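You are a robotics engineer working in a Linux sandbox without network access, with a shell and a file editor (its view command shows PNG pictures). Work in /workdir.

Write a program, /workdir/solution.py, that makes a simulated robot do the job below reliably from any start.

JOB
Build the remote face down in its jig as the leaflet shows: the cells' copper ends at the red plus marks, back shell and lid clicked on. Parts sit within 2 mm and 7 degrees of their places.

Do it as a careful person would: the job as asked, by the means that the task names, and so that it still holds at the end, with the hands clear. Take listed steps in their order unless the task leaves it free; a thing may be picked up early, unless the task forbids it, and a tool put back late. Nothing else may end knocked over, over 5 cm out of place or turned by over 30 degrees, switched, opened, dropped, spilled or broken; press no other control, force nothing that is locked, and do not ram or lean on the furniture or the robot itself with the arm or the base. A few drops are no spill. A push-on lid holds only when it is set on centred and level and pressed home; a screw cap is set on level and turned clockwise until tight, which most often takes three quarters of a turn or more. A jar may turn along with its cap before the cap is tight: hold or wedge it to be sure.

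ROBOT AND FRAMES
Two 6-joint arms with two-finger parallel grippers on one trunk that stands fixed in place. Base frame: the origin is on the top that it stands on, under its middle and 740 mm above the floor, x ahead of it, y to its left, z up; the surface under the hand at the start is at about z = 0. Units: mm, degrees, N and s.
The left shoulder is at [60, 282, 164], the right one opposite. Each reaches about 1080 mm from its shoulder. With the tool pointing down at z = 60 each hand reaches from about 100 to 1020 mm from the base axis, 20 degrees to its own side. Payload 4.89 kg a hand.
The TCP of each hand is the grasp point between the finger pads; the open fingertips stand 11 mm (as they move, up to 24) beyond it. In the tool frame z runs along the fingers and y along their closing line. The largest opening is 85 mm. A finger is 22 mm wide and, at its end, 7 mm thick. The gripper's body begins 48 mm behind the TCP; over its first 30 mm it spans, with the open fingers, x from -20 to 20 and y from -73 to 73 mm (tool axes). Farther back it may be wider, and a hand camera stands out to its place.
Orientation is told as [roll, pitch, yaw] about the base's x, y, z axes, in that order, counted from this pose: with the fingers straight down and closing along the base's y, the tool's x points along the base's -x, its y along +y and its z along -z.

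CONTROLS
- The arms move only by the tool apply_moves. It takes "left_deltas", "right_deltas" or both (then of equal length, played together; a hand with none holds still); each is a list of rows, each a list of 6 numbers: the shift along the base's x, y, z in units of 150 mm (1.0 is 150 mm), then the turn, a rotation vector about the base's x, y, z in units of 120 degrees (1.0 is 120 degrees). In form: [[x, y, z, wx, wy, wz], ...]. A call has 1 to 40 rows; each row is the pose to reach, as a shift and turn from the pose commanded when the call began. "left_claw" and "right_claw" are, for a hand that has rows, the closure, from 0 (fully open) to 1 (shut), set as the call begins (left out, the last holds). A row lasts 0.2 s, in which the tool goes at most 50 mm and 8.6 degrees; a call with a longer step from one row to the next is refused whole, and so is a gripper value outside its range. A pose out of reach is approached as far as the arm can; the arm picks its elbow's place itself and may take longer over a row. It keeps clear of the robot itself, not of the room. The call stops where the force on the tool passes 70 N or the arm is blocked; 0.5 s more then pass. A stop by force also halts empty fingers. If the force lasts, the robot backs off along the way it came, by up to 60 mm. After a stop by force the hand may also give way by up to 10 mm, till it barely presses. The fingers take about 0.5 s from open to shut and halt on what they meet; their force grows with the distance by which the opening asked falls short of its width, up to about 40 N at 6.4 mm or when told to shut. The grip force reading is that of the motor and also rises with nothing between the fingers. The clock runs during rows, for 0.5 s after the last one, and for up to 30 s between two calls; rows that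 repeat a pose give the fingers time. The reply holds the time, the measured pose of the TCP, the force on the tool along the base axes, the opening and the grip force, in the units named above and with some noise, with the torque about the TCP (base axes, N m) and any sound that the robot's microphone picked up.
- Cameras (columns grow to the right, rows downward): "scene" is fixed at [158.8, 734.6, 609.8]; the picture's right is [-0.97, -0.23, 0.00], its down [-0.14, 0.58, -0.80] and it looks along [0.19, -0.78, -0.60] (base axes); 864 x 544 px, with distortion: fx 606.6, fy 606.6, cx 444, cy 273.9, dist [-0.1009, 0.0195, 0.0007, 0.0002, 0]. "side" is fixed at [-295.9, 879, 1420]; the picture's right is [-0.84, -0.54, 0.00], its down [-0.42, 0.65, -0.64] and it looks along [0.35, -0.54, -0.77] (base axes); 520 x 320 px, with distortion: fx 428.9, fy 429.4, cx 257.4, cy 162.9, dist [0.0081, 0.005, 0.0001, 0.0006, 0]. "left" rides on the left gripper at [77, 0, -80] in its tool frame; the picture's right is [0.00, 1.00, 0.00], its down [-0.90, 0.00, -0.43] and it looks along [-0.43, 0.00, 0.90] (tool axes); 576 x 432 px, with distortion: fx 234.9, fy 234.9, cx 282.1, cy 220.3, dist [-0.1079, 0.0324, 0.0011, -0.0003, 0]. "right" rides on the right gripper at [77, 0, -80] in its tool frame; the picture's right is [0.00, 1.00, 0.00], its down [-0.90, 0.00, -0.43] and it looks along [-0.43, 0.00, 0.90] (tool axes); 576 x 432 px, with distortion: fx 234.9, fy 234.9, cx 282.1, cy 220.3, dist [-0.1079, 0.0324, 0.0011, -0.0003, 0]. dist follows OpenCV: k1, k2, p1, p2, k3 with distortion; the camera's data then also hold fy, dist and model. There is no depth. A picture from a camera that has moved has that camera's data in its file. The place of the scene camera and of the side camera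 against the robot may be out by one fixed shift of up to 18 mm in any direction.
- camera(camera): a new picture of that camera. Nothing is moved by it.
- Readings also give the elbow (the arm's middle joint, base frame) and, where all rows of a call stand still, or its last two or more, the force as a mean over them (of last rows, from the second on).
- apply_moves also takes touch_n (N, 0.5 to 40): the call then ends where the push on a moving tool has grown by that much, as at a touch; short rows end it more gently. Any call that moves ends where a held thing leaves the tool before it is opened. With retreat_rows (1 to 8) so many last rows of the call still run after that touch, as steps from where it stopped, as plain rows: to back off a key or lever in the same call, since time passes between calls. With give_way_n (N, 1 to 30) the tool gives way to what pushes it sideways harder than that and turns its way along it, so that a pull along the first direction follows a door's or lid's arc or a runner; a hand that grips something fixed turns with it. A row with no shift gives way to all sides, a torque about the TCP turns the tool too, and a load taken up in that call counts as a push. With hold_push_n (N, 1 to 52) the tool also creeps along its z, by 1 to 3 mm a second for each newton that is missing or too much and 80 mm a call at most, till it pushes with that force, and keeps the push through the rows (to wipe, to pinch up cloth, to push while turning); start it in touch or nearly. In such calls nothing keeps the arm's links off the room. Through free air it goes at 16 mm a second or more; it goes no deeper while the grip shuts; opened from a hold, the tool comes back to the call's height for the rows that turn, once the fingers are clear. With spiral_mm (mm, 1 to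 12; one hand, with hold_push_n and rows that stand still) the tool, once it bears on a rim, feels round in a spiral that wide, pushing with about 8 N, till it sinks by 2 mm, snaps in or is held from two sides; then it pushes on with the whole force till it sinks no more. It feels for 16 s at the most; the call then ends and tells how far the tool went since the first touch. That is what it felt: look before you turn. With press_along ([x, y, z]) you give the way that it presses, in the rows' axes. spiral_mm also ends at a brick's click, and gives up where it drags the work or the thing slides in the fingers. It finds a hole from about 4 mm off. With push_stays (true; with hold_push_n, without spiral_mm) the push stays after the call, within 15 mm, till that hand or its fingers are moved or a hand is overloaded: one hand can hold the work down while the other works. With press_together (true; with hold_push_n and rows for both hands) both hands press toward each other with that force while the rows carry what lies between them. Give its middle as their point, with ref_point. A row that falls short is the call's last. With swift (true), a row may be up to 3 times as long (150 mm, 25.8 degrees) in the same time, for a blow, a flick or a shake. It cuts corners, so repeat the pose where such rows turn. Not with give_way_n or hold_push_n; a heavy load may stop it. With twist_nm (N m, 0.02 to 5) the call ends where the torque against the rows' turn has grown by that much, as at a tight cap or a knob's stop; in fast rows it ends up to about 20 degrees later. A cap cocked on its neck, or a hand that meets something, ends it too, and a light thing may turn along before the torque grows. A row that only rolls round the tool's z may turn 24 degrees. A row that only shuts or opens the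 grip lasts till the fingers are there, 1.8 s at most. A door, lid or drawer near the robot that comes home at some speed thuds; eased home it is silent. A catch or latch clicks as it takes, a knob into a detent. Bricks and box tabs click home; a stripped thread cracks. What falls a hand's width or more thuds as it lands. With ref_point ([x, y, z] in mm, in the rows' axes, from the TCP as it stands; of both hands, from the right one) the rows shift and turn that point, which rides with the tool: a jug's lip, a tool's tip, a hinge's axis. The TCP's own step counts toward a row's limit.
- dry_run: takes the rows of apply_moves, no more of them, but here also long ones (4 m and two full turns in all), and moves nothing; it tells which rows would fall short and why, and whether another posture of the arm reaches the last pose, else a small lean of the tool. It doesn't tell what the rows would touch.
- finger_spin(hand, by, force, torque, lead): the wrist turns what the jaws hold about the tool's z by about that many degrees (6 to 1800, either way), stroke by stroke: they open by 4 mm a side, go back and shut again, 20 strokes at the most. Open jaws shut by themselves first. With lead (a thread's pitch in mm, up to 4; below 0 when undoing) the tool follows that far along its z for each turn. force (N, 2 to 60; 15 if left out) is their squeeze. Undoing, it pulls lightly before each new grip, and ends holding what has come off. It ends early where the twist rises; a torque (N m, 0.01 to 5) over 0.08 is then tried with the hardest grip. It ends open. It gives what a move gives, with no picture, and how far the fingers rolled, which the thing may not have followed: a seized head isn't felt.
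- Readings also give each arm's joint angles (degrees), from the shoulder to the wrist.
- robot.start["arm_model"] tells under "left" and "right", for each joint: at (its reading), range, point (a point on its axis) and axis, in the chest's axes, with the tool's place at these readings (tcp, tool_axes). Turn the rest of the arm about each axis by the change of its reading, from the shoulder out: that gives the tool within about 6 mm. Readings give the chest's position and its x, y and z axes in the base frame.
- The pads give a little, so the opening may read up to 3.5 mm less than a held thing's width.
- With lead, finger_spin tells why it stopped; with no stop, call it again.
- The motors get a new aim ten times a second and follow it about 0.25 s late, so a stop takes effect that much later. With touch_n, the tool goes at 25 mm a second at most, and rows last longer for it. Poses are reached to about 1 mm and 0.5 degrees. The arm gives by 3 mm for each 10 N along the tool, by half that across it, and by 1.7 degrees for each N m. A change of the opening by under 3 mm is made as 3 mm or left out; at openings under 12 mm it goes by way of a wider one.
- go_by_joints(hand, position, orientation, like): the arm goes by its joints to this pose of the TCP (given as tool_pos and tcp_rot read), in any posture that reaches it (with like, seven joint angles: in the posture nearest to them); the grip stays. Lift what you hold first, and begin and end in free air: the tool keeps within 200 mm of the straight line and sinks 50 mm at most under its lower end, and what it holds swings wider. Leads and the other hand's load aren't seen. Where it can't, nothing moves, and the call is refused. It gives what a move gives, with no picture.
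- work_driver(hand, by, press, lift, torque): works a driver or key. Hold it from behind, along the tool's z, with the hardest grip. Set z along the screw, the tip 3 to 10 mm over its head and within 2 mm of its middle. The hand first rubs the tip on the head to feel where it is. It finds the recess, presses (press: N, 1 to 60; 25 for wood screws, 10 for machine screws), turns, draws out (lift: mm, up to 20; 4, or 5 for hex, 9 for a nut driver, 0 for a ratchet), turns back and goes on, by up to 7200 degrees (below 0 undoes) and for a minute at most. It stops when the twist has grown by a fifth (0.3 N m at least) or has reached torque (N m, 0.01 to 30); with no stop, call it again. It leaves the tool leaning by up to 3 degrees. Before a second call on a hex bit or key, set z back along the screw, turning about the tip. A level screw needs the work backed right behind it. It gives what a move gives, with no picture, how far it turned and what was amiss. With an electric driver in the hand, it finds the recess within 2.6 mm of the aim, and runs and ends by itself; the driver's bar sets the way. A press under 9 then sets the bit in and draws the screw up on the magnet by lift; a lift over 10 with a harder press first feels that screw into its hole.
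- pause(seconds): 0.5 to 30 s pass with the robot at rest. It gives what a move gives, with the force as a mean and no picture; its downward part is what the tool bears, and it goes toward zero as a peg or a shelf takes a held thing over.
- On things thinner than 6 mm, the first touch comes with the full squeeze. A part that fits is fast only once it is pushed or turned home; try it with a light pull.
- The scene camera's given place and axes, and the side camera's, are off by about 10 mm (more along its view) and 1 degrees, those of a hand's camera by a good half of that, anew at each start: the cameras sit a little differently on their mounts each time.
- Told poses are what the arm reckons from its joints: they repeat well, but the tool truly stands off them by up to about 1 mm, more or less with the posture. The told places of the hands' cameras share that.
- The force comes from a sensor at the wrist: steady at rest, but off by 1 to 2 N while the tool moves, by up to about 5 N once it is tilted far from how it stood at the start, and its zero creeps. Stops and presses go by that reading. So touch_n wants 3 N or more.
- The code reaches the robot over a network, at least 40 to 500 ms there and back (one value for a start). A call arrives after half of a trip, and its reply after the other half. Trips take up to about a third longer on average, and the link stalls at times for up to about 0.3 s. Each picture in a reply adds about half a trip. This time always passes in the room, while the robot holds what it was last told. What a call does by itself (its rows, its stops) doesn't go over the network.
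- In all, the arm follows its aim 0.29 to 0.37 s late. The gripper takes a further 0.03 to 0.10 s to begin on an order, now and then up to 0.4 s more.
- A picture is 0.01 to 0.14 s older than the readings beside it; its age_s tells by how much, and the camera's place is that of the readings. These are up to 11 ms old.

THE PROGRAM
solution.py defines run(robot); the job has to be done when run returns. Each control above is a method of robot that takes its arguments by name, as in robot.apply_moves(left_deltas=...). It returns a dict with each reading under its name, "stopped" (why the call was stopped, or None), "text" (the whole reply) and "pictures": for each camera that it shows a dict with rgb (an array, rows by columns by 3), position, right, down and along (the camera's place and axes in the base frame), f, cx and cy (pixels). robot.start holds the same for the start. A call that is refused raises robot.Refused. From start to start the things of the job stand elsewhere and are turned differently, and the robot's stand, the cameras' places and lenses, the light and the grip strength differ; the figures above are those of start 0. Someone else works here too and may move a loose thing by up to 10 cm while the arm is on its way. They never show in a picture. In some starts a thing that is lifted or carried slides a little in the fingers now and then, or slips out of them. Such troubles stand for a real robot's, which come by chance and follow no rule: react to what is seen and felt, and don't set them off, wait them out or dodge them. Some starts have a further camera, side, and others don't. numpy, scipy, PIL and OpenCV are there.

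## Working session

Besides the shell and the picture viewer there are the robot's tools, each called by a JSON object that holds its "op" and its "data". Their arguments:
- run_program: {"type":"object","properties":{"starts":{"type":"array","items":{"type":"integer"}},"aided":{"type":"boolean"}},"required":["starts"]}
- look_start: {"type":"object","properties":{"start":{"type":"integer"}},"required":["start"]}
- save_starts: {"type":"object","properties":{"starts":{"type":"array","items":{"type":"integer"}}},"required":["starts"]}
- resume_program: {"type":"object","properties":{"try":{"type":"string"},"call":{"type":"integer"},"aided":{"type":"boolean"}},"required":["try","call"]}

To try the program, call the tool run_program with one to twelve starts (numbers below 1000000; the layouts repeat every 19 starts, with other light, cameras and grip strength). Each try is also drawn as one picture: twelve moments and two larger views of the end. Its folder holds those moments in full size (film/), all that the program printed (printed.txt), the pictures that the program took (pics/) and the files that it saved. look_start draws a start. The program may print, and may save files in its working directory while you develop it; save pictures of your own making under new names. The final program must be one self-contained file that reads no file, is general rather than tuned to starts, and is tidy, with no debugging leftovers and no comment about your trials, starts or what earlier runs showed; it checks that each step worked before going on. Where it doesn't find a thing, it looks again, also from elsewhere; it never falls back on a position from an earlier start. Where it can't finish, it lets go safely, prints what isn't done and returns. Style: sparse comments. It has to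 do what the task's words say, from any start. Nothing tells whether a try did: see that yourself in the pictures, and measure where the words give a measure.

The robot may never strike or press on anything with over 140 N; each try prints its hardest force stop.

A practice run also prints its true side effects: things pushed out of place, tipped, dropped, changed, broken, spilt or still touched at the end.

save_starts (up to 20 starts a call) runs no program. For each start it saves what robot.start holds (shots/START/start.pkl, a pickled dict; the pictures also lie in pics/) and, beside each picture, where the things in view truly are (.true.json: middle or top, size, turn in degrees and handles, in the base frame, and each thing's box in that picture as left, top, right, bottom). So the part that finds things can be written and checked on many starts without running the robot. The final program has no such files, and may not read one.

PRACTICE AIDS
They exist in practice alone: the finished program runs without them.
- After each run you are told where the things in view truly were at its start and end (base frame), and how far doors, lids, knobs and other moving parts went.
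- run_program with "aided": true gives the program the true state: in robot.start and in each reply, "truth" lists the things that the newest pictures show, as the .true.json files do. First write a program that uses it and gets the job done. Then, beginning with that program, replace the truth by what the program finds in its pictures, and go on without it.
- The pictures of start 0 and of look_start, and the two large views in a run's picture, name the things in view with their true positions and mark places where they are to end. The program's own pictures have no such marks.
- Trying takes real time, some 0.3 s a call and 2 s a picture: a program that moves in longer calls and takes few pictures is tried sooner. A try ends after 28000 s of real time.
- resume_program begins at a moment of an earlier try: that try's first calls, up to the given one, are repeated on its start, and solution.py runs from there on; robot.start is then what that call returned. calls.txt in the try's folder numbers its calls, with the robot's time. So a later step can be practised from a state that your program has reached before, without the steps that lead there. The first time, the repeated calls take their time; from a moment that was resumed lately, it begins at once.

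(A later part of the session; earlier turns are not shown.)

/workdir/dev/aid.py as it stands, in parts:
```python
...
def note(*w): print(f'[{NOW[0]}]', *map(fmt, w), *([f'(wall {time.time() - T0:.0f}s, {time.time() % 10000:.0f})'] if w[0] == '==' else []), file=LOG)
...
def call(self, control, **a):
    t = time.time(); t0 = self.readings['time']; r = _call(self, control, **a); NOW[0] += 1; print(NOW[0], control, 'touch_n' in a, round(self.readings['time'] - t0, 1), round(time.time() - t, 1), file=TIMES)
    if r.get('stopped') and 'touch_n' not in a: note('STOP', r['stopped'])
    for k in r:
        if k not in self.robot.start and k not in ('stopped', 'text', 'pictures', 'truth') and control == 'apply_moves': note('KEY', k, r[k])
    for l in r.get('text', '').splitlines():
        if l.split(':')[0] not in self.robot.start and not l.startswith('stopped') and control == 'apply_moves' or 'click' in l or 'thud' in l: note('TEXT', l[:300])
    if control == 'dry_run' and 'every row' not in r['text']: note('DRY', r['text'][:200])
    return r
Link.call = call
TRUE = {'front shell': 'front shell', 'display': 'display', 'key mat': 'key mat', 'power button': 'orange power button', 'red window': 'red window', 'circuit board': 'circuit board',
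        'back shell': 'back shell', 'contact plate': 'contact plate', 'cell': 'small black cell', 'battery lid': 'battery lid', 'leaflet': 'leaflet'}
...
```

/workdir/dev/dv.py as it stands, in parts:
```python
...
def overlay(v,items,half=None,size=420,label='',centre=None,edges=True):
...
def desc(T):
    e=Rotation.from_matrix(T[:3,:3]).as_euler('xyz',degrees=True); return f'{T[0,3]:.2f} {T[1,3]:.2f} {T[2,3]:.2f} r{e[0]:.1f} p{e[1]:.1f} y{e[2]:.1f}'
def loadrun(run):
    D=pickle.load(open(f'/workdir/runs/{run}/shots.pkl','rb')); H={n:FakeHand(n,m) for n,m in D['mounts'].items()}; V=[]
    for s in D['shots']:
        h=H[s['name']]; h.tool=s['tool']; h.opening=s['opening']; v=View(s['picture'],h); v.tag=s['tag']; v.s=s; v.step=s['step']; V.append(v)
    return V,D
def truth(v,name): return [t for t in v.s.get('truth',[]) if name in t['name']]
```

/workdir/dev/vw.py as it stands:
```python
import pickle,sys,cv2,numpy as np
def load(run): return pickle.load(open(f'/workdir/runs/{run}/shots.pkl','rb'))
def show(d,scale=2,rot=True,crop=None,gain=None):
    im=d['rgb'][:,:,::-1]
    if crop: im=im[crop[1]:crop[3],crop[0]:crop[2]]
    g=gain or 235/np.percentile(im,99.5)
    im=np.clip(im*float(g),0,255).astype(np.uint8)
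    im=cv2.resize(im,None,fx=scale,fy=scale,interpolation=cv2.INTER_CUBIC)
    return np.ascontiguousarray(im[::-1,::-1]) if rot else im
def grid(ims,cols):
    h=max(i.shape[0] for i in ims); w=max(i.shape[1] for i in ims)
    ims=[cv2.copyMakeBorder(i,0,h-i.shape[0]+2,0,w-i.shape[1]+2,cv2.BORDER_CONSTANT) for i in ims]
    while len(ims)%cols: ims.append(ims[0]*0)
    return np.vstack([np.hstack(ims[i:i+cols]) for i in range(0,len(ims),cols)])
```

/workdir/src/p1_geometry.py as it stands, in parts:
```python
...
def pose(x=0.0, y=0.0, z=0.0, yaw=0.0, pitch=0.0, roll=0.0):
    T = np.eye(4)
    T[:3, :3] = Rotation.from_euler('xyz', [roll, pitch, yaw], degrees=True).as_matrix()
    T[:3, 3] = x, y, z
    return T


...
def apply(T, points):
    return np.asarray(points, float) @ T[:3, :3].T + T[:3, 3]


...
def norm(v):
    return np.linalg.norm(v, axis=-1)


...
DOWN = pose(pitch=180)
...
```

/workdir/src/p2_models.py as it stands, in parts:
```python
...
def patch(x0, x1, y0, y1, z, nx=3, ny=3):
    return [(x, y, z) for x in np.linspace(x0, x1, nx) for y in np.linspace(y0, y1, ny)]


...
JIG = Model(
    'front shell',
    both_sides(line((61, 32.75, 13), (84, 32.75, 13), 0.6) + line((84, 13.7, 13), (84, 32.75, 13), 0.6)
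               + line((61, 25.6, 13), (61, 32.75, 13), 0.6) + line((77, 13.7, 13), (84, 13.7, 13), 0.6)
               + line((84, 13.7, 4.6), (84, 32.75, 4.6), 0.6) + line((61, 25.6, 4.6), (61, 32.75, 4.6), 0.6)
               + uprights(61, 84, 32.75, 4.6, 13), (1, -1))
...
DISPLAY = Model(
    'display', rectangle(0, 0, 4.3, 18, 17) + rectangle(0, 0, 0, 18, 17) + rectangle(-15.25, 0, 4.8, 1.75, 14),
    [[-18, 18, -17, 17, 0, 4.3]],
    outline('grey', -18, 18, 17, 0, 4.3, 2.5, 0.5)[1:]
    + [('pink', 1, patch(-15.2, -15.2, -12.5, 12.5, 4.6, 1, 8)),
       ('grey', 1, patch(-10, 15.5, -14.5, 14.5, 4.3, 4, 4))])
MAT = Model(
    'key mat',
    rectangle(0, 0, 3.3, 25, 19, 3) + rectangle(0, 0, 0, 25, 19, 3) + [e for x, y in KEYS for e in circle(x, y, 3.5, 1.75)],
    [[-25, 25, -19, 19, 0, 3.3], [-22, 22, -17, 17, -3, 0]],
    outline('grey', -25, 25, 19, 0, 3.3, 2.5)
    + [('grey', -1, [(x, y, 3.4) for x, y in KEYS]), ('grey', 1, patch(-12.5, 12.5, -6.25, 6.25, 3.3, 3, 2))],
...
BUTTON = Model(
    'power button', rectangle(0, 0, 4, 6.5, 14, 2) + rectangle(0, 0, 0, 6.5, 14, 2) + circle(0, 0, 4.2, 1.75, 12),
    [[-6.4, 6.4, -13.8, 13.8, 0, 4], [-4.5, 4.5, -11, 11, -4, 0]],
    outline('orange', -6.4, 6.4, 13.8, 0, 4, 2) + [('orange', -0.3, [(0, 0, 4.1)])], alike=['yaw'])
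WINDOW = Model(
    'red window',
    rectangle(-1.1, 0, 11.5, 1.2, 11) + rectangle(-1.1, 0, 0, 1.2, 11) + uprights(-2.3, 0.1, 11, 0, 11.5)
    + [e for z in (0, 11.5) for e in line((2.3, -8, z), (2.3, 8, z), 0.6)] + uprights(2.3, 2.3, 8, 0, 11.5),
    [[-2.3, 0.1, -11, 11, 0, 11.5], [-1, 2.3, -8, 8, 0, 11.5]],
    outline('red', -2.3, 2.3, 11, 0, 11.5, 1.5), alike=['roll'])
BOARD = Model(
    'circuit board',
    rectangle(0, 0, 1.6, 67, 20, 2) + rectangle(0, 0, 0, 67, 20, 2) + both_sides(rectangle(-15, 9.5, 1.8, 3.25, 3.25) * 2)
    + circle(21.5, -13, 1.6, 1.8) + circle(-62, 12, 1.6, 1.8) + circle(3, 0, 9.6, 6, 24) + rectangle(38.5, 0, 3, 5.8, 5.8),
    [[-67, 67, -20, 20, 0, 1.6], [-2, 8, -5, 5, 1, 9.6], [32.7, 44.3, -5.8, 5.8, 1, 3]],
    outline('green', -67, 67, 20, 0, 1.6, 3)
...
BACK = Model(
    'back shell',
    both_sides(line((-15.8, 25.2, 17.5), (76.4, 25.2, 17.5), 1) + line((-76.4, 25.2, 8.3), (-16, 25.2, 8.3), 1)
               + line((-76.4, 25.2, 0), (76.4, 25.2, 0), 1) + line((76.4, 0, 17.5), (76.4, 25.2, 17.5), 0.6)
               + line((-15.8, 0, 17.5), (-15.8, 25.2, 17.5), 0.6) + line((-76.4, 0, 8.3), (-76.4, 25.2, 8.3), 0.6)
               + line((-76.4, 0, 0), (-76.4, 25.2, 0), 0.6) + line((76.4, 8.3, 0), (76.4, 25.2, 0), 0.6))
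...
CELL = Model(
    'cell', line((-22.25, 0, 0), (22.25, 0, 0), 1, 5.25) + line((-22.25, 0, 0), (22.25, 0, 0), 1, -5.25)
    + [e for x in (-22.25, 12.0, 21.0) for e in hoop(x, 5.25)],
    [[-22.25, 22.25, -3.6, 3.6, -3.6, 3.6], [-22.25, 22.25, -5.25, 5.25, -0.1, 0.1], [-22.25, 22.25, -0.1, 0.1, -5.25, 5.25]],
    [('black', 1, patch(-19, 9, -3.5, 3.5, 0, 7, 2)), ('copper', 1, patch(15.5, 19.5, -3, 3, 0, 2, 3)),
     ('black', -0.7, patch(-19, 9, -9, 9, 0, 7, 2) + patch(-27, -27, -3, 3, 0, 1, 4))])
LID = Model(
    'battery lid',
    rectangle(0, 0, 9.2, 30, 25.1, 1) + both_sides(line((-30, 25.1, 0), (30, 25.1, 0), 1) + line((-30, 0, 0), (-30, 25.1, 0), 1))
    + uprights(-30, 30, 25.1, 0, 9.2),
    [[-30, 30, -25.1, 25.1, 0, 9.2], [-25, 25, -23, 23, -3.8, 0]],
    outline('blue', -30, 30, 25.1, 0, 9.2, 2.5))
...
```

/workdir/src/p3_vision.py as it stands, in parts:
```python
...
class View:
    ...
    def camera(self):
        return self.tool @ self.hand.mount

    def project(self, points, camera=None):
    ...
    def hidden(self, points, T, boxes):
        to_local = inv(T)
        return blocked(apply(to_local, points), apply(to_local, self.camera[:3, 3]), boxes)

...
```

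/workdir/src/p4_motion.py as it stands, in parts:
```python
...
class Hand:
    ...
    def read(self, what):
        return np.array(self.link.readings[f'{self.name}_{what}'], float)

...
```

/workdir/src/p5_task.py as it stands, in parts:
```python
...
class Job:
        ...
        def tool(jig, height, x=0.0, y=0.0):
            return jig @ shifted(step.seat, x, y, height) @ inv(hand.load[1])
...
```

```bash
cd /workdir; cut -c1-200 runs/013_start9/log.txt | head -90; cut -c1-200 runs/013_start12/log.txt | sed -n 9,30p
cat > dev/sh.py <<'E'
"""sh.py RUN MODEL tags... : crops round the truth of a part"""
from dv import *
V,D=loadrun(sys.argv[1]); name=sys.argv[2]; half=int(sys.argv[3]); tags=sys.argv[4].split(','); lo,hi=(map(int,sys.argv[5:7]) if len(sys.argv)>5 else (0,9999))
ims=[]
for v in V:
    if v.tag in tags and lo<=v.s['call']<=hi and truth(v,name):
        t=truth(v,name)[0]; ims.append(overlay(v,[(CELL,pose(*t['centre']))],half,300,f"{v.s['call']} {v.tag} {v.hand.name}",edges=False))
cv2.imwrite('../tmp/a.png',grid(ims[:20],5))
E
cd dev; python sh.py 013_start9 window 70 aside,hover,lifted,offered,taking,over,trouble
```

```text
[1] KEY left joints allow a turn about the tool's z of [170.0, -170.0]
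[1] TEXT left joints allow a turn about the tool's z of: [170.0, -170.0]
[2] KEY left joints allow a turn about the tool's z of [180.0, -160.0]
[2] TEXT left joints allow a turn about the tool's z of: [180.0, -160.0]
[3] KEY right joints allow a turn about the tool's z of [160.0, -190.0]
[3] TEXT right joints allow a turn about the tool's z of: [160.0, -190.0]
[4] KEY right joints allow a turn about the tool's z of [160.0, -180.0]
[4] TEXT right joints allow a turn about the tool's z of: [160.0, -180.0]
[5] KEY left joints allow a turn about the tool's z of [170.0, -170.0]
[5] TEXT left joints allow a turn about the tool's z of: [170.0, -170.0]
[6] KEY right joints allow a turn about the tool's z of [170.0, -170.0]
[6] TEXT right joints allow a turn about the tool's z of: [170.0, -170.0]
[8] KEY right joints allow a turn about the tool's z of [140.0, -200.0]
[8] TEXT right joints allow a turn about the tool's z of: [140.0, -200.0]
[10] KEY right joints allow a turn about the tool's z of [60.0, -280.0]
[10] TEXT right joints allow a turn about the tool's z of: [60.0, -280.0]
[12] KEY right joints allow a turn about the tool's z of [200.0, -140.0]
[12] TEXT right joints allow a turn about the tool's z of: [200.0, -140.0]
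[13] jig_in <277.1 -41.2 2.8 r-0.5 p-0.2 y-90.3> 0.71
[13] jig_in <280.6 -42.1 2.0 r-0.2 p0.3 y-90.4> 0.89
[13] jig_in <273.6 -45.8 2.0 r-0.5 p-0.4 y-90.3> 0.83
[13] calib right <277.8 -45.2 -0.5 r-0.1 p-0.1 y-90.3> 0.81 [-3.58 -0.65  3.07 -0.47 -0.07 -0.11]
[14] KEY right joints allow a turn about the tool's z of [210.0, -140.0]
[14] TEXT right joints allow a turn about the tool's z of: [210.0, -140.0]
[16] KEY right joints allow a turn about the tool's z of [220.0, -120.0]
[16] TEXT right joints allow a turn about the tool's z of: [220.0, -120.0]
[18] KEY right joints allow a turn about the tool's z of [250.0, -90.0]
[18] TEXT right joints allow a turn about the tool's z of: [250.0, -90.0]
[20] KEY right joints allow a turn about the tool's z of [170.0, -170.0]
[20] TEXT right joints allow a turn about the tool's z of: [170.0, -170.0]
[21] KEY left joints allow a turn about the tool's z of [170.0, -170.0]
[21] TEXT left joints allow a turn about the tool's z of: [170.0, -170.0]
[23] KEY left joints allow a turn about the tool's z of [210.0, -130.0]
[23] TEXT left joints allow a turn about the tool's z of: [210.0, -130.0]
[25] KEY left joints allow a turn about the tool's z of [290.0, -50.0]
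[25] TEXT left joints allow a turn about the tool's z of: [290.0, -50.0]
[27] KEY left joints allow a turn about the tool's z of [150.0, -190.0]
[27] TEXT left joints allow a turn about the tool's z of: [150.0, -190.0]
[28] jig_in <275.2 -45.1 -5.3 r-0.6 p-0.2 y-90.4> 0.63
[28] jig_in <278.6 -44.4 -6.3 r-0.4 p-0.4 y-90.3> 0.85
[28] jig_in <277.5 -45.2 -5.9 r-0.1 p0.5 y-90.4> 0.87
[28] calib left <277.8 -44.7 -0.2 r-0.0 p0.0 y-90.0> 0.75 [ 0.3   0.91 -5.29 -0.43  0.07 -0.37]
[29] KEY left joints allow a turn about the tool's z of [140.0, -210.0]
[29] TEXT left joints allow a turn about the tool's z of: [140.0, -210.0]
[31] KEY left joints allow a turn about the tool's z of [120.0, -220.0]
[31] TEXT left joints allow a turn about the tool's z of: [120.0, -220.0]
[33] KEY left joints allow a turn about the tool's z of [90.0, -250.0]
[33] TEXT left joints allow a turn about the tool's z of: [90.0, -250.0]
[34] == red window (wall 157s, 4629)
[35] DRY left hand would fall short: row 9, 10, 11, 12, 13, 14, 15 (row 9: the arm would meet the robot's body; short by 2.0 mm and 100.0 degrees; another posture of the arm reaches the last pose)
[36] KEY left joints allow a turn about the tool's z of [170.0, -170.0]
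[36] TEXT left joints allow a turn about the tool's z of: [170.0, -170.0]
[38] KEY right joints allow a turn about the tool's z of [120.0, -230.0]
[38] TEXT right joints allow a turn about the tool's z of: [120.0, -230.0]
[39] fit 0.75
[39] part <301.6 407.0 8.5 r-96.5 p-84.8 y-167.7> 1
[41] KEY right joints allow a turn about the tool's z of [200.0, -140.0]
[41] TEXT right joints allow a turn about the tool's z of: [200.0, -140.0]
[42] fit 0.53
[42] part <305.7 396.0 3.2 r73.9 p-81.6 y-158.6> 2
[44] KEY right joints allow a turn about the tool's z of [200.0, -140.0]
[44] TEXT right joints allow a turn about the tool's z of: [200.0, -140.0]
[45] fit 0.56
[45] part <305.7 396.1 1.4 r12.1 p-86.8 y-97.2> 3
[46] KEY right joints allow a turn about the tool's z of [200.0, -140.0]
[46] TEXT right joints allow a turn about the tool's z of: [200.0, -140.0]
[47] KEY right joints allow a turn about the tool's z of [200.0, -140.0]
[47] KEY stopped in row 2 (right hand) the force on the tool changed by as much as was asked; the commanded pose now lies on the row's line, as far along as the tool got
[47] TEXT right joints allow a turn about the tool's z of: [200.0, -140.0]
[47] touched on the way down 9.70
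[48] KEY left_mean force [0.29, 0.04, 0.07]
[48] KEY right_mean force [-0.41, 0.23, 1.16]
[48] KEY right joints allow a turn about the tool's z of [200.0, -140.0]
[48] TEXT left_mean force: [0.29, 0.04, 0.07]
[48] TEXT right_mean force: [-0.41, 0.23, 1.16]
[48] TEXT right joints allow a turn about the tool's z of: [200.0, -140.0]
[48] grip [-0.34  0.26 -8.2  -0.68  2.97 -0.14] 18.40 0.1 [-0.4  0.3  1.2]
[48] TROUBLE the fingers did not get it
[49] KEY left_mean force [0.32, 0.04, 0.08]
[49] KEY right_mean force [0.07, 0.29, 1.96]
[49] KEY right joints allow a turn about the tool's z of [200.0, -140.0]
[49] TEXT left_mean force: [0.32, 0.04, 0.08]
[49] TEXT right_mean force: [0.07, 0.29, 1.96]
[49] TEXT right joints allow a turn about the tool's z of: [200.0, -140.0]
[50] KEY right joints allow a turn about the tool's z of [200.0, -140.0]
[50] TEXT right joints allow a turn about the tool's z of: [200.0, -140.0]
[53] KEY right joints allow a turn about the tool's z of [120.0, -230.0]
[53] TEXT right joints allow a turn about the tool's z of: [120.0, -230.0]
[54] fit 0.77
[54] part <301.4 407.6 4.9 r160.6 p87.2 y76.8> 1
[3] TEXT right_mean force: [-0.04, -0.02, -0.14]
[3] TEXT right joints allow a turn about the tool's z of: [170.0, -170.0]
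[4] KEY right joints allow a turn about the tool's z of [160.0, -180.0]
[4] TEXT right joints allow a turn about the tool's z of: [160.0, -180.0]
[5] KEY left joints allow a turn about the tool's z of [170.0, -170.0]
[5] TEXT left joints allow a turn about the tool's z of: [170.0, -170.0]
[6] KEY right joints allow a turn about the tool's z of [170.0, -170.0]
[6] TEXT right joints allow a turn about the tool's z of: [170.0, -170.0]
[8] KEY right joints allow a turn about the tool's z of [150.0, -200.0]
[8] TEXT right joints allow a turn about the tool's z of: [150.0, -200.0]
[10] KEY right joints allow a turn about the tool's z of [70.0, -280.0]
[10] TEXT right joints allow a turn about the tool's z of: [70.0, -280.0]
[12] KEY right joints allow a turn about the tool's z of [200.0, -140.0]
[12] TEXT right joints allow a turn about the tool's z of: [200.0, -140.0]
[13] jig_in <277.3 -101.3 -1.4 r-0.1 p-0.5 y-89.9> 0.56
[13] jig_in <271.4 -98.0 -1.6 r-0.6 p-0.1 y-90.0> 0.73
[13] jig_in <283.8 -96.6 -1.6 r-0.2 p-0.3 y-90.0> 0.71
[13] calib right <277.3 -95.1 -0.3 r-0.1 p-0.1 y-90.3> 0.67 [ 6.03 -0.08 -1.39 -0.    0.17  0.4 ]
[14] KEY right joints allow a turn about the tool's z of [210.0, -140.0]
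[14] TEXT right joints allow a turn about the tool's z of: [210.0, -140.0]
[16] KEY right joints allow a turn about the tool's z of [220.0, -120.0]
[16] TEXT right joints allow a turn about the tool's z of: [220.0, -120.0]
```

View /workdir/tmp/a.png

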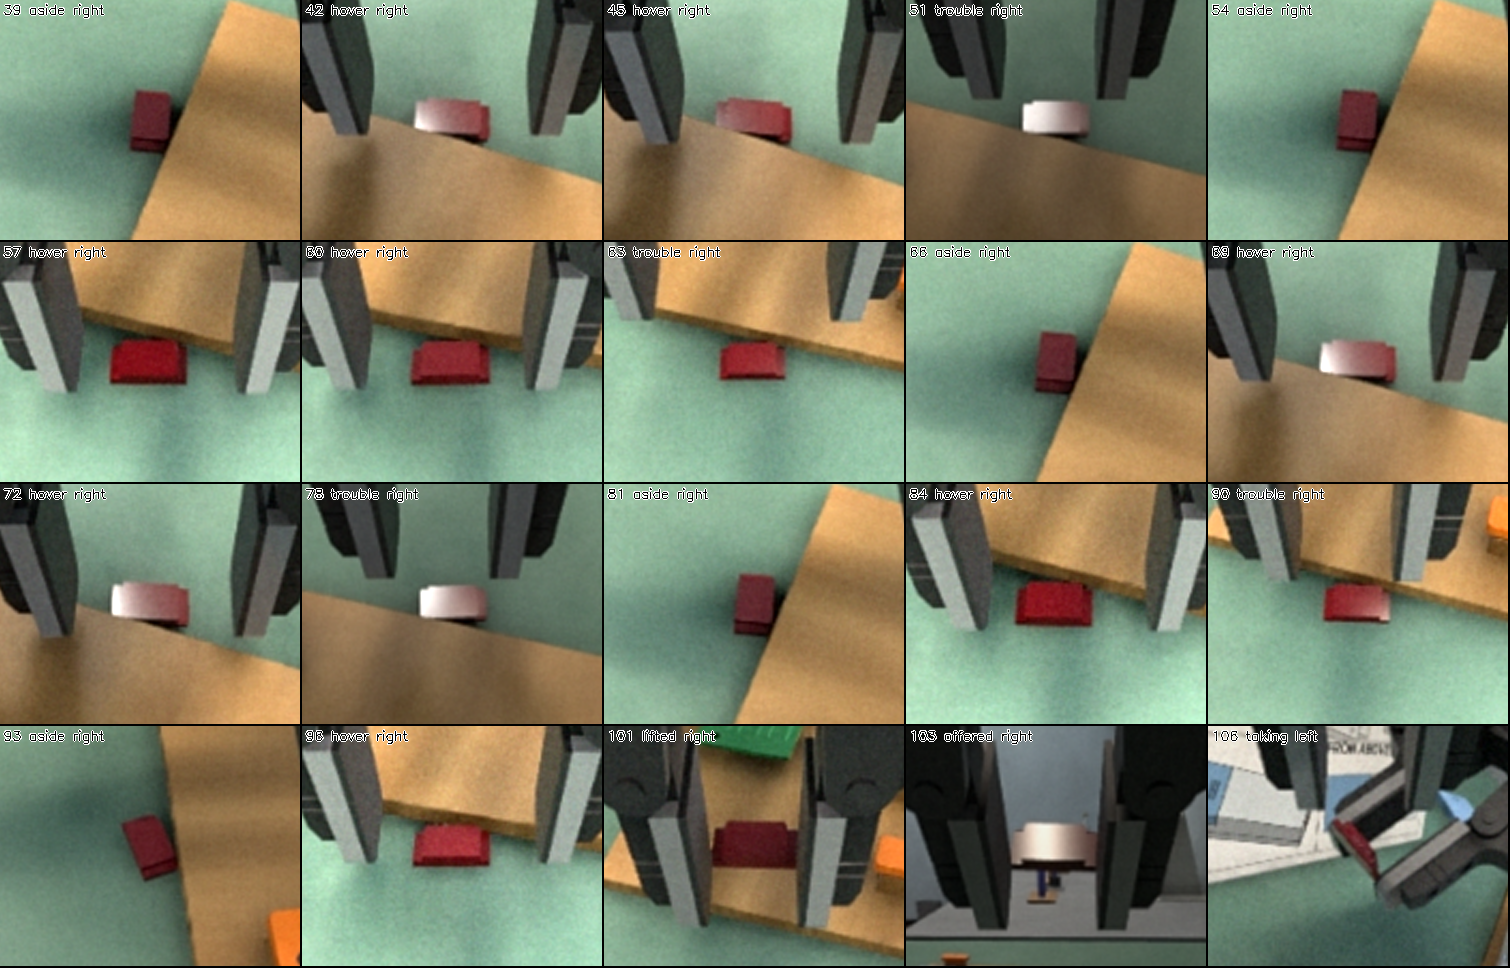

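```bash
cd /workdir && F='joints allow|mean force|KEY stopped'; grep -vE "$F" runs/013_start9/log.txt | cut -c1-200 | sed -n '20,84p'; echo; grep -vE "$F" runs/013_start12/log.txt | cut -c1-200 | sed -n 9,30p
python - <<'E'
p=open('/workdir/dev/aid.py').read()
p=p.replace("and control == 'apply_moves': note('KEY', k, r[k])","and control == 'apply_moves' and not any(w in k for w in ('allow a turn', 'mean force', 'stopped in')): note('KEY', k, r[k])")
p=p.replace("if l.split(':')[0] not in self.robot.start and not l.startswith('stopped') and control == 'apply_moves' or","if l.split(':')[0] not in r and not l.startswith('stopped') and control == 'apply_moves' or")
open('/workdir/dev/aid.py','w').write(p)
E
cd dev; python sh.py 013_start9 window 50 lifted,offered,taking,over,trouble 100 200; cp ../tmp/a.png ../tmp/b.png;  python sh.py 013_start12 window 60 aside,hover,trouble 0 62; python -c "
import cv2; from vw import grid
cv2.imwrite('../tmp/a.png',grid([cv2.imread('../tmp/b.png'),cv2.imread('../tmp/a.png')],1))"
```

```text
[54] fit 0.77
[54] part <301.4 407.6 4.9 r160.6 p87.2 y76.8> 1
[57] fit 0.60
[57] part <304.6 407.3 0.5 r30.8 p85.7 y-53.4> 2
[60] fit 0.50
[60] part <304.8 407.1 -1.9 r4.2 p73.5 y-80.0> 3
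[60] TROUBLE no hand reaches it
[66] fit 0.75
[66] part <301.9 407.2 8.4 r-70.0 p-85.4 y164.8> 1
[69] fit 0.55
[69] part <305.5 395.7 4.2 r122.1 p-83.0 y151.8> 2
[72] fit 0.51
[72] part <305.5 395.8 3.8 r146.4 p-82.6 y126.7> 3
[74] touched on the way down 6.35
[75] grip [ 0.62 -0.58 -4.78 -4.08 -6.14  0.03] 18.40 0.3 [0.  0.5 1.7]
[75] TROUBLE the fingers did not get it
[81] fit 0.77
[81] part <300.2 407.0 6.9 r-169.8 p88.7 y106.6> 1
[84] fit 0.49
[84] part <301.3 406.9 4.7 r18.7 p87.5 y-65.4> 2
[87] grip [ 0.07  0.32  1.02  0.79  2.55 -0.01] 18.40 0.1 [0.2 0.7 2.4]
[87] TROUBLE the fingers did not get it
[93] fit 0.70
[93] part <297.4 408.3 2.9 r11.6 p82.3 y-74.2> 1
[96] fit 0.56
[96] part <299.2 408.1 1.3 r43.7 p78.1 y-41.6> 2
[98] touched on the way down 2.91
[99] grip [-0.06  0.57 -1.25  8.21  8.51 -0.16] 22.10 17.9 [0.  0.5 0.4]
[101] held [ 0.33  0.06 -0.44 -0.73 -0.18 -0.15] 0.36 22.10
[103] held [-0.07 -0.05  0.3  -1.01  2.36 -0.26] 0.53 22.10
[108] offered [ 0.78  0.04 -0.83 -0.29 -0.81 -2.49] 0.42
[111] STOP stopped in row 2 (right hand): the held thing left the tool; the commanded pose is now the measured one
[111] grip [-0.31 -0.1   0.68 -0.19  0.09  0.15] 4.40 27.1 [ 0.4 -1.3  0. ]
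[116] held [ 0.67 -0.09  0.08 -0.58  0.56 -0.43] 0.40 4.40
[118] held [ 0.03  0.11  0.07 -0.62  0.2  -0.63] 0.49 4.40
[118] jig [ 0.16  0.21 -0.03  0.02 -0.05  0.01] 0.87
[120] down True 0.15 [ 0.07  0.43  5.74 -0.16  0.19  0.14] [-0.2 -0.4  0.9]
[122] down True 0.15 [ 0.72 -0.46  6.15  0.25 -0.3   0.13] [ 0.2 -0.1  1.5]
[124] down True 0.15 [-0.93  0.33  5.74 -0.36  0.19  0.04] [-0.1 -0.5  1.1]
[126] down True 0.15 [-0.03  0.63  5.94 -0.16  0.19 -0.06] [ 0.1 -0.4  1. ]
[128] down True 0.15 [-0.43 -0.32  5.74  0.14  0.2  -0.06] [ 0.4 -0.5  0.9]
[128] TROUBLE it does not go in
[132] held [ 0.1  -0.16  0.12 -0.24  0.15 -0.71] 0.48 4.40
[132] jig [ 0.29  0.   -0.56  0.02  0.17  0.11] 0.81
[134] down True 0.33 [ 0.31  0.16  6.88 -0.4   0.01 -0.08] [ 0.  -0.1  0.9]
[136] down True 0.33 [ 1.01  0.11  6.69  0.1   0.03 -0.08] [-0.4 -0.4  1. ]
[138] down True 0.33 [-0.69  0.12  6.68 -0.1   0.02  0.22] [ 0.1 -0.4  0.9]
[140] down True 0.33 [ 0.52  1.16  6.68 -0.2   0.02 -0.28] [-0.1 -0.2  1.1]
[142] down True 0.33 [ 0.21 -0.93  6.68 -0.4  -0.19  0.11] [ 0.1 -0.1  1. ]
[142] TROUBLE it does not go in
Traceback (most recent call last):
  File "solution.py", line 1102, in run
    else: globals().get('experiment', lambda j: j.run())(job)
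          ~~~~~~~~~~~~~~~~~~~~~~~~~~~~~~~~~~~~~~~~~~~~~~^^^^^
  File "solution.py", line 1111, in experiment
    note('==', step.model.name); job.assemble(step); job.placed.append(step)
                                 ~~~~~~~~~~~~^^^^^^
  File "solution.py", line 998, in assemble
    raise Stuck('it could not be put in')
<run_path>.Stuck: it could not be put in

[34] == red window (wall 144s, 4616)
[37] fit 0.79
[37] part <322.8 61.5 1.2 r-1.8 p83.8 y-30.8> 1
[40] fit 0.73
[40] part <322.4 61.8 2.4 r-7.8 p85.0 y-37.2> 2
[42] touched on the way down 10.00
[43] grip [-0.47  0.25 -8.5  -0.67  4.96  0.21] 18.40 0.7 [0.5 1.5 2.3]
[43] TROUBLE the fingers did not get it
[49] fit 0.77
[49] part <322.7 61.3 1.7 r0.1 p84.4 y-29.0> 1
[52] fit 0.74
[52] part <323.0 61.5 1.4 r-4.2 p84.6 y-33.6> 2
[54] touched on the way down 11.23
[55] grip [-0.77  0.   -9.3  -0.29  5.72  0.1 ] 18.40 0.2 [ 0.  -0.5  1.7]
[55] TROUBLE the fingers did not get it
[61] fit 0.81
[61] part <322.6 61.4 2.1 r-5.4 p83.9 y-34.3> 1
[64] fit 0.76
[64] part <323.1 61.3 1.3 r-7.9 p84.3 y-36.8> 2
[66] touched on the way down 11.21
[67] grip [-0.07 -0.15 -9.75 -0.59  5.58  0.07] 17.70 0.3 [-0.5  1.7  2.4]
[67] TROUBLE the fingers did not get it
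```

View /workdir/tmp/a.png

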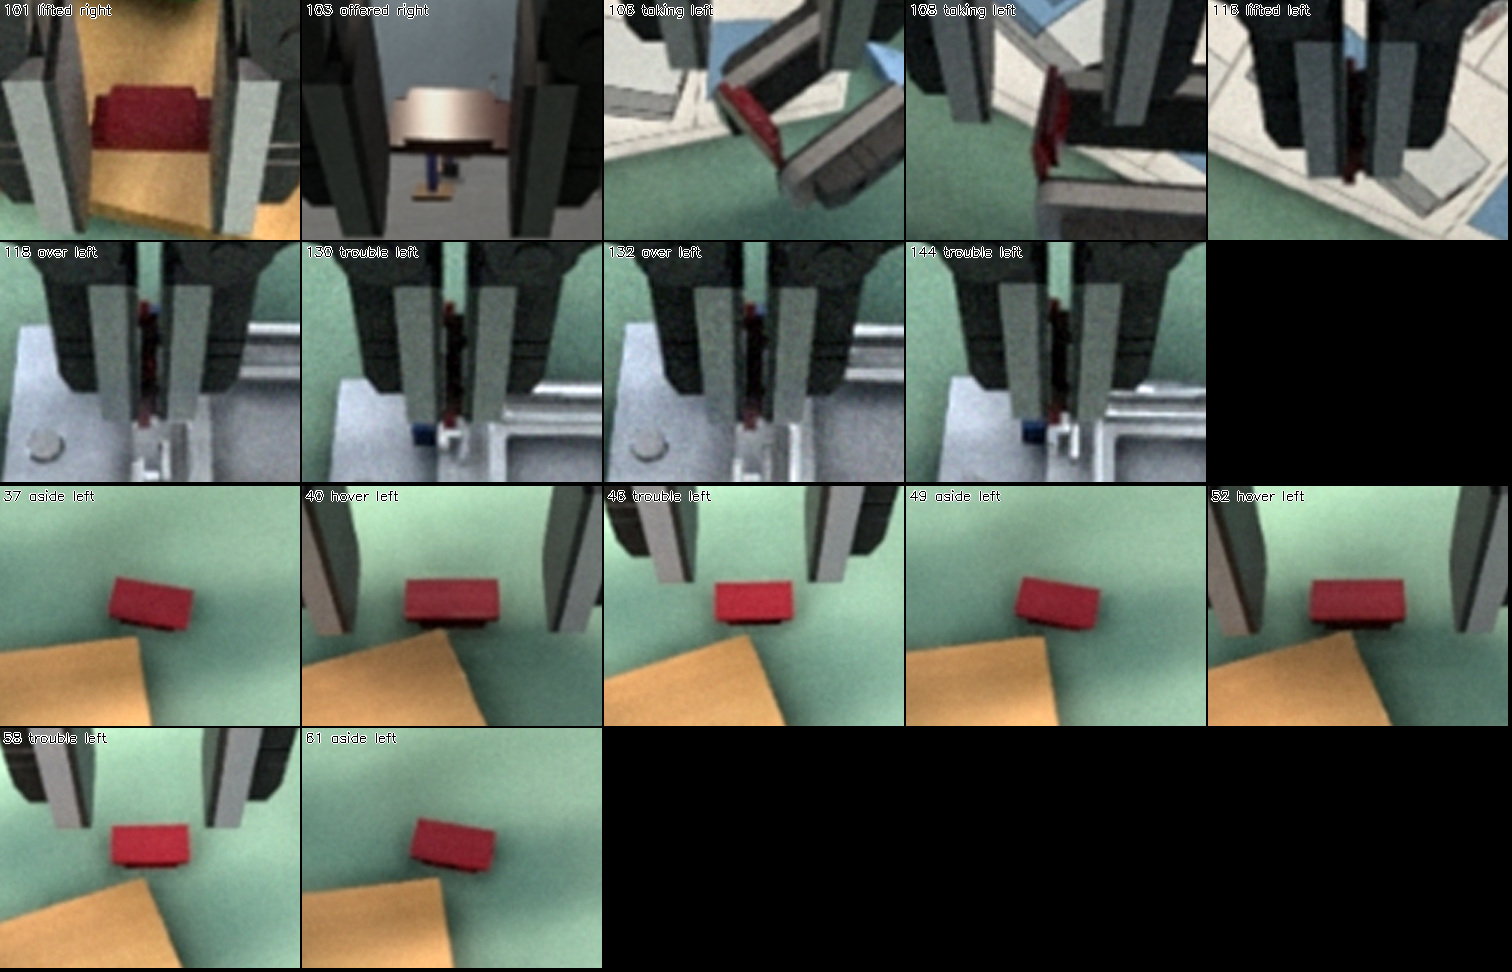

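```bash
cd /workdir/dev && python - <<'E'
from dv import *
V,D=loadrun('013_start9')
for v in V:
    if v.s['call'] in (39,84,96,101,103,108,116,118): print(v.s['call'],{k:x for k,x in truth(v,'window')[0].items() if k not in('box','name')}, desc(v.tool@DOWN))
ims=[]
for v in V:
    if v.s['call'] in (60,96,101,103,106,108): ims.append(overlay(v,[(CELL,pose(*truth(v,'window')[0]['centre']))],34,480,str(v.s['call']),edges=False))
V,D=loadrun('011_start0')
for v in V:
    if v.step==3 and v.tag in('aside','hover','pressed'): ims.append(overlay(v,[(CELL,pose(*truth(v,'window')[0]['centre']))],34,480,str(v.s['call']),edges=False))
cv2.imwrite('../tmp/a.png',grid([np.clip((i/255.)**.7*255,0,255).astype(np.uint8) for i in ims],3))
E
```

```text
39 {'centre': [305.0, 402.0, 2.0], 'size': [5.0, 22.0, 12.0], 'yaw': -59.0, 'tilt': 90, 'foot_top_z': [0.0, 5.0]} 298.50 412.30 71.20 r-0.1 p0.1 y11.0
84 {'centre': [305.0, 402.0, 2.0], 'size': [5.0, 22.0, 12.0], 'yaw': -59.0, 'tilt': 90, 'foot_top_z': [0.0, 5.0]} 299.70 413.10 42.50 r-0.4 p1.3 y-83.5
96 {'centre': [300.0, 402.0, 2.0], 'size': [5.0, 22.0, 12.0], 'yaw': -86.0, 'tilt': 90, 'foot_top_z': [0.0, 5.0]} 295.30 417.20 41.80 r1.5 p-7.4 y-85.9
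101 {'centre': [297.0, 403.0, 51.0], 'size': [5.0, 22.0, 12.0], 'yaw': 32.0, 'tilt': 90, 'foot_top_z': [49.0, 53.0]} 295.50 417.50 72.10 r-0.0 p-0.1 y-85.2
103 {'centre': [361.0, 6.0, 146.0], 'size': [5.0, 22.0, 12.0], 'yaw': -90.0, 'tilt': 135, 'foot_top_z': [140.0, 152.0]} 360.60 -20.10 149.90 r0.0 p-45.2 y90.0
108 {'centre': [361.0, 6.0, 146.0], 'size': [5.0, 22.0, 12.0], 'yaw': -90.0, 'tilt': 135, 'foot_top_z': [140.0, 152.0]} 356.80 32.20 177.60 r-37.7 p3.8 y7.2
116 {'centre': [361.0, 31.0, 177.0], 'size': [5.0, 22.0, 12.0], 'yaw': -83.0, 'tilt': 143, 'foot_top_z': [170.0, 184.0]} 356.40 45.30 195.60 r-37.0 p2.0 y5.1
118 {'centre': [273.0, -118.0, 29.0], 'size': [5.0, 22.0, 12.0], 'yaw': 90.0, 'tilt': 178, 'foot_top_z': [23.0, 35.0]} 276.90 -117.90 52.40 r0.7 p0.5 y-179.8
```

View /workdir/tmp/a.png

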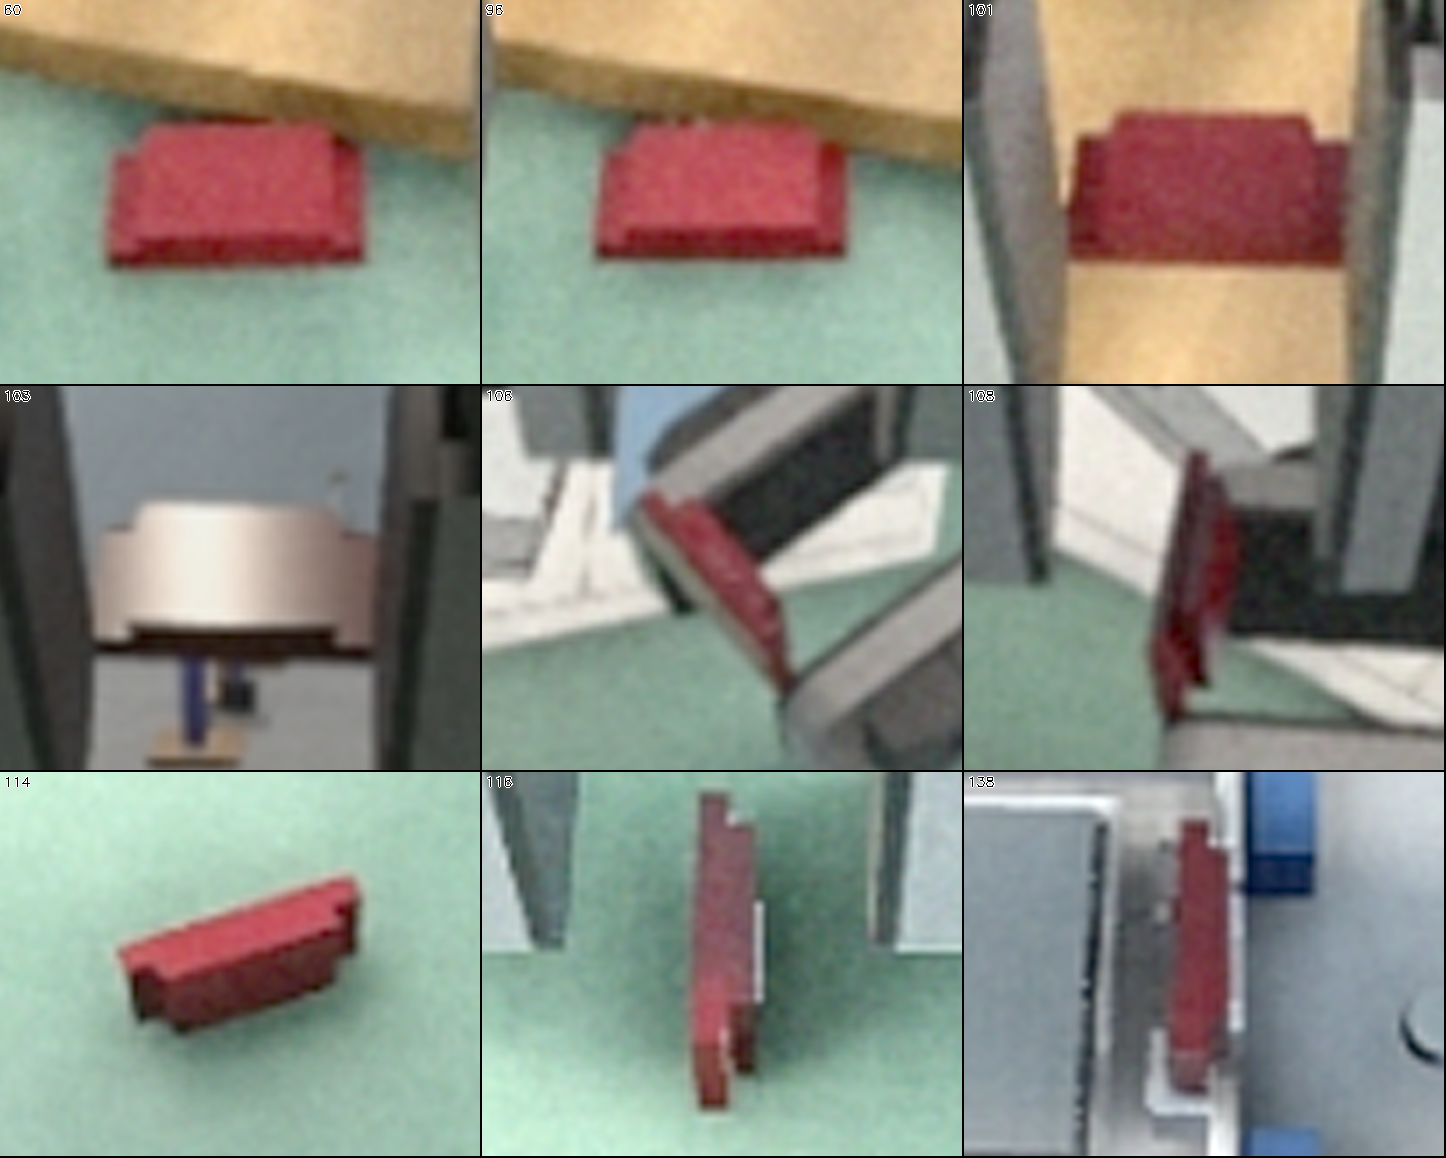

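```bash
cd /workdir/dev && cat > t10.py <<'E'
from dv import *
import json,glob
# colour samples from the start pictures of all layouts + recorded runs
SAMP={'display':[('grey',DISPLAY,patch(-5,10,-8,8,4.3,2,2)),('pink',DISPLAY,[(-15.2,0,4.7),(-15.2,5,4.7)])],'key mat':[('matgrey',MAT,patch(-12.5,12.5,-6.25,6.25,3.3,3,2))],
'orange power':[('orange',BUTTON,[(0,8,4),(0,-8,4)])],'circuit':[('green',BOARD,[(55,12,1.6),(55,-12,1.6),(25,10,1.6)])],'back shell':[('pale',BACK,[(20,15,17.5),(50,-15,17.5)])],
'lid':[('blue',LID,patch(-15,5,-12,12,9.2,2,2))],'window':[('red',WINDOW,[(0,0,11.5),(0,3,11.5)])],'cell':[('black',CELL,[(-5,0,0),(0,0,0)]),('copper',CELL,[(17,0,0)])],
'front shell':[('navy',JIG,[(70,29,13),(-70,-29,13),(81,-25,13)]),('jigplate',JIG,[(92,22,4.6),(-92,-22,4.6)])]}
R={}
for run in ['011_start0','011_start7','011_start10','011_start13','013_start9','013_start12']:
    V,D=loadrun(run); tb={}
    for v in V:
        b=cv2.blur(v.rgb,(3,3))+3; L=np.log(b); F=np.dstack([L[...,0]-L[...,1],L[...,2]-L[...,1],L[...,1]]); v.F=F
        if v.tag in('high','low'):
            m=(F[...,0]<-.12)&(F[...,1]<-.03)&(F[...,0]>-.7); tb.setdefault(v.hand.name,[]).append(np.median(F[m],0))
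    print(run,{k:(np.mean(x,0),np.std(x,0)) for k,x in tb.items()})
    for v in V:
        if v.tag not in('low','aside','hover','calib'): continue
        t0=np.mean(tb[v.hand.name],0)
        m=(abs(v.F[...,:2]-t0[:2])<.1).all(2)
        if m.sum()>3000: R.setdefault('table',[]).append(np.median(v.F[m],0)-t0)
        for n,S in SAMP.items():
            for t in truth(v,n):
                if t['tilt']>3: continue
                for c,M,P in S:
                    T=pose(*t['centre'],t['yaw'])@pose(*-M.middle)
                    if M is JIG: T[2,3]=0
                    elif norm(T[:2,3]-D['jig']['left'][:2,3])<80: continue
                    W=apply(T,P); q=v.project(W)
                    if norm(W[0]-v.camera[:3,3])>(200 if c in('pink','red','copper','black') else 330): continue
                    ok=(q>3).all(1)&(q<[572,428]).all(1)&~v.hidden(W,v.tool,v.gripper+[-3,3]*3)
                    for x,y in np.round(q[ok]).astype(int): R.setdefault(c,[]).append(v.F[y,x]-t0)
        for t in truth(v,'parts board'):
            W=apply(pose(*t['centre'][:2],8,t['yaw']),[(110,65,0),(-110,-65,0),(110,-65,0)]); q=v.project(W); ok=(q>3).all(1)&(q<[572,428]).all(1)&~v.hidden(W,v.tool,v.gripper+[-3,3]*3)
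            for x,y in np.round(q[ok]).astype(int): R.setdefault('wood',[]).append(v.F[y,x]-t0)
for c,x in R.items():
    x=np.array(x); print(f'{c:9}{len(x):5}',*[np.percentile(x[:,k],[3,20,50,80,97]) for k in range(3)])
E
python t10.py
```

```text
011_start0 {'left': (array([-0.2 , -0.16,  4.57], dtype=float32), array([0.  , 0.  , 0.06], dtype=float32)), 'right': (array([-0.26, -0.13,  4.32], dtype=float32), array([0.01, 0.01, 0.1 ], dtype=float32))}
011_start7 {'left': (array([-0.24, -0.14,  4.48], dtype=float32), array([0.  , 0.  , 0.06], dtype=float32)), 'right': (array([-0.28, -0.11,  4.38], dtype=float32), array([0.  , 0.01, 0.08], dtype=float32))}
011_start10 {'left': (array([-0.23, -0.14,  4.45], dtype=float32), array([0.  , 0.  , 0.06], dtype=float32)), 'right': (array([-0.23, -0.15,  4.32], dtype=float32), array([0.01, 0.01, 0.04], dtype=float32))}
011_start13 {'left': (array([-0.21, -0.17,  4.43], dtype=float32), array([0.  , 0.  , 0.01], dtype=float32)), 'right': (array([-0.22, -0.16,  4.44], dtype=float32), array([0.01, 0.  , 0.18], dtype=float32))}
013_start9 {'right': (array([-0.23, -0.15,  4.39], dtype=float32), array([0.01, 0.  , 0.07], dtype=float32)), 'left': (array([-0.24, -0.13,  4.46], dtype=float32), array([0.  , 0.  , 0.06], dtype=float32))}
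013_start12 {'right': (array([-0.25, -0.14,  4.45], dtype=float32), array([0.01, 0.01, 0.05], dtype=float32)), 'left': (array([-0.21, -0.14,  4.32], dtype=float32), array([0.  , 0.  , 0.06], dtype=float32))}
table      149 [-0.02 -0.    0.    0.01  0.02] [-0.02 -0.01 -0.    0.    0.01] [-0.23 -0.06  0.03  0.14  0.22]
navy       168 [-0.34 -0.18 -0.07 -0.    0.06] [0.37 0.47 0.51 0.57 0.66] [-0.88 -0.44 -0.22 -0.06  0.06]
jigplate   123 [-0.04  0.16  0.23  0.25  0.27] [0.1  0.12 0.14 0.26 0.46] [-0.44  0.02  0.34  0.64  0.85]
wood       185 [0.44 0.48 0.51 0.53 0.54] [-0.34 -0.31 -0.27 -0.22 -0.15] [-0.55 -0.28 -0.05  0.08  0.24]
grey        96 [0.12 0.17 0.18 0.2  0.21] [0.13 0.15 0.16 0.17 0.22] [-0.49 -0.2   0.09  0.21  0.29]
matgrey    213 [0.12 0.15 0.18 0.19 0.2 ] [0.17 0.18 0.19 0.21 0.24] [-0.37 -0.16  0.14  0.28  0.4 ]
green      153 [-0.92 -0.74 -0.54  0.02  0.18] [-0.41 -0.37 -0.3  -0.03  0.16] [-0.58 -0.34 -0.05  0.17  0.4 ]
orange      53 [0.76 0.8  0.84 0.86 0.89] [-0.9  -0.8  -0.63 -0.51 -0.44] [-0.53 -0.35 -0.13  0.09  0.16]
pale        30 [0.18 0.2  0.23 0.25 0.27] [0.11 0.12 0.15 0.16 0.2 ] [-0.    0.23  0.59  0.73  0.86]
pink        16 [0.78 0.81 0.84 0.88 0.92] [0.37 0.39 0.43 0.48 0.51] [-0.8  -0.68 -0.4  -0.3  -0.21]
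red         12 [0.58 0.73 0.84 1.33 1.41] [0.12 0.16 0.25 0.3  0.31] [-1.75 -1.55 -1.43 -1.05 -0.65]
blue        38 [-0.09 -0.04  0.01  0.02  0.06] [0.3  0.31 0.32 0.38 0.42] [-0.47 -0.19  0.29  0.35  0.4 ]
```

```bash
cd /workdir/dev && cat > t11.py <<'E'
from dv import *
ims=[]
for run in ['011_start0','011_start7','011_start10','011_start13','013_start9','013_start12']:
    V,D=loadrun(run)
    for v in V:
        if (v.tag in('low',) or v.step==6 and v.tag in('aside','hover')) and truth(v,'plate'):
            t=truth(v,'plate')[0]; W=np.array([t['centre']]); q=v.project(W)[0]
            if v.hidden(W,v.tool,v.gripper)[0] or not(10<q[0]<566 and 10<q[1]<422) or norm(W[0]-v.camera[:3,3])>370: continue
            d=norm(W[0]-v.camera[:3,3])
            ims.append(overlay(v,[(CELL,pose(*t['centre']))],int(235*36/d),215,f"{run[9:]} {v.tag} {d:.0f}",edges=False))
cv2.imwrite('../tmp/a.png',grid(ims[:28],7))
E
python t11.py
```

```text
(no output)
```

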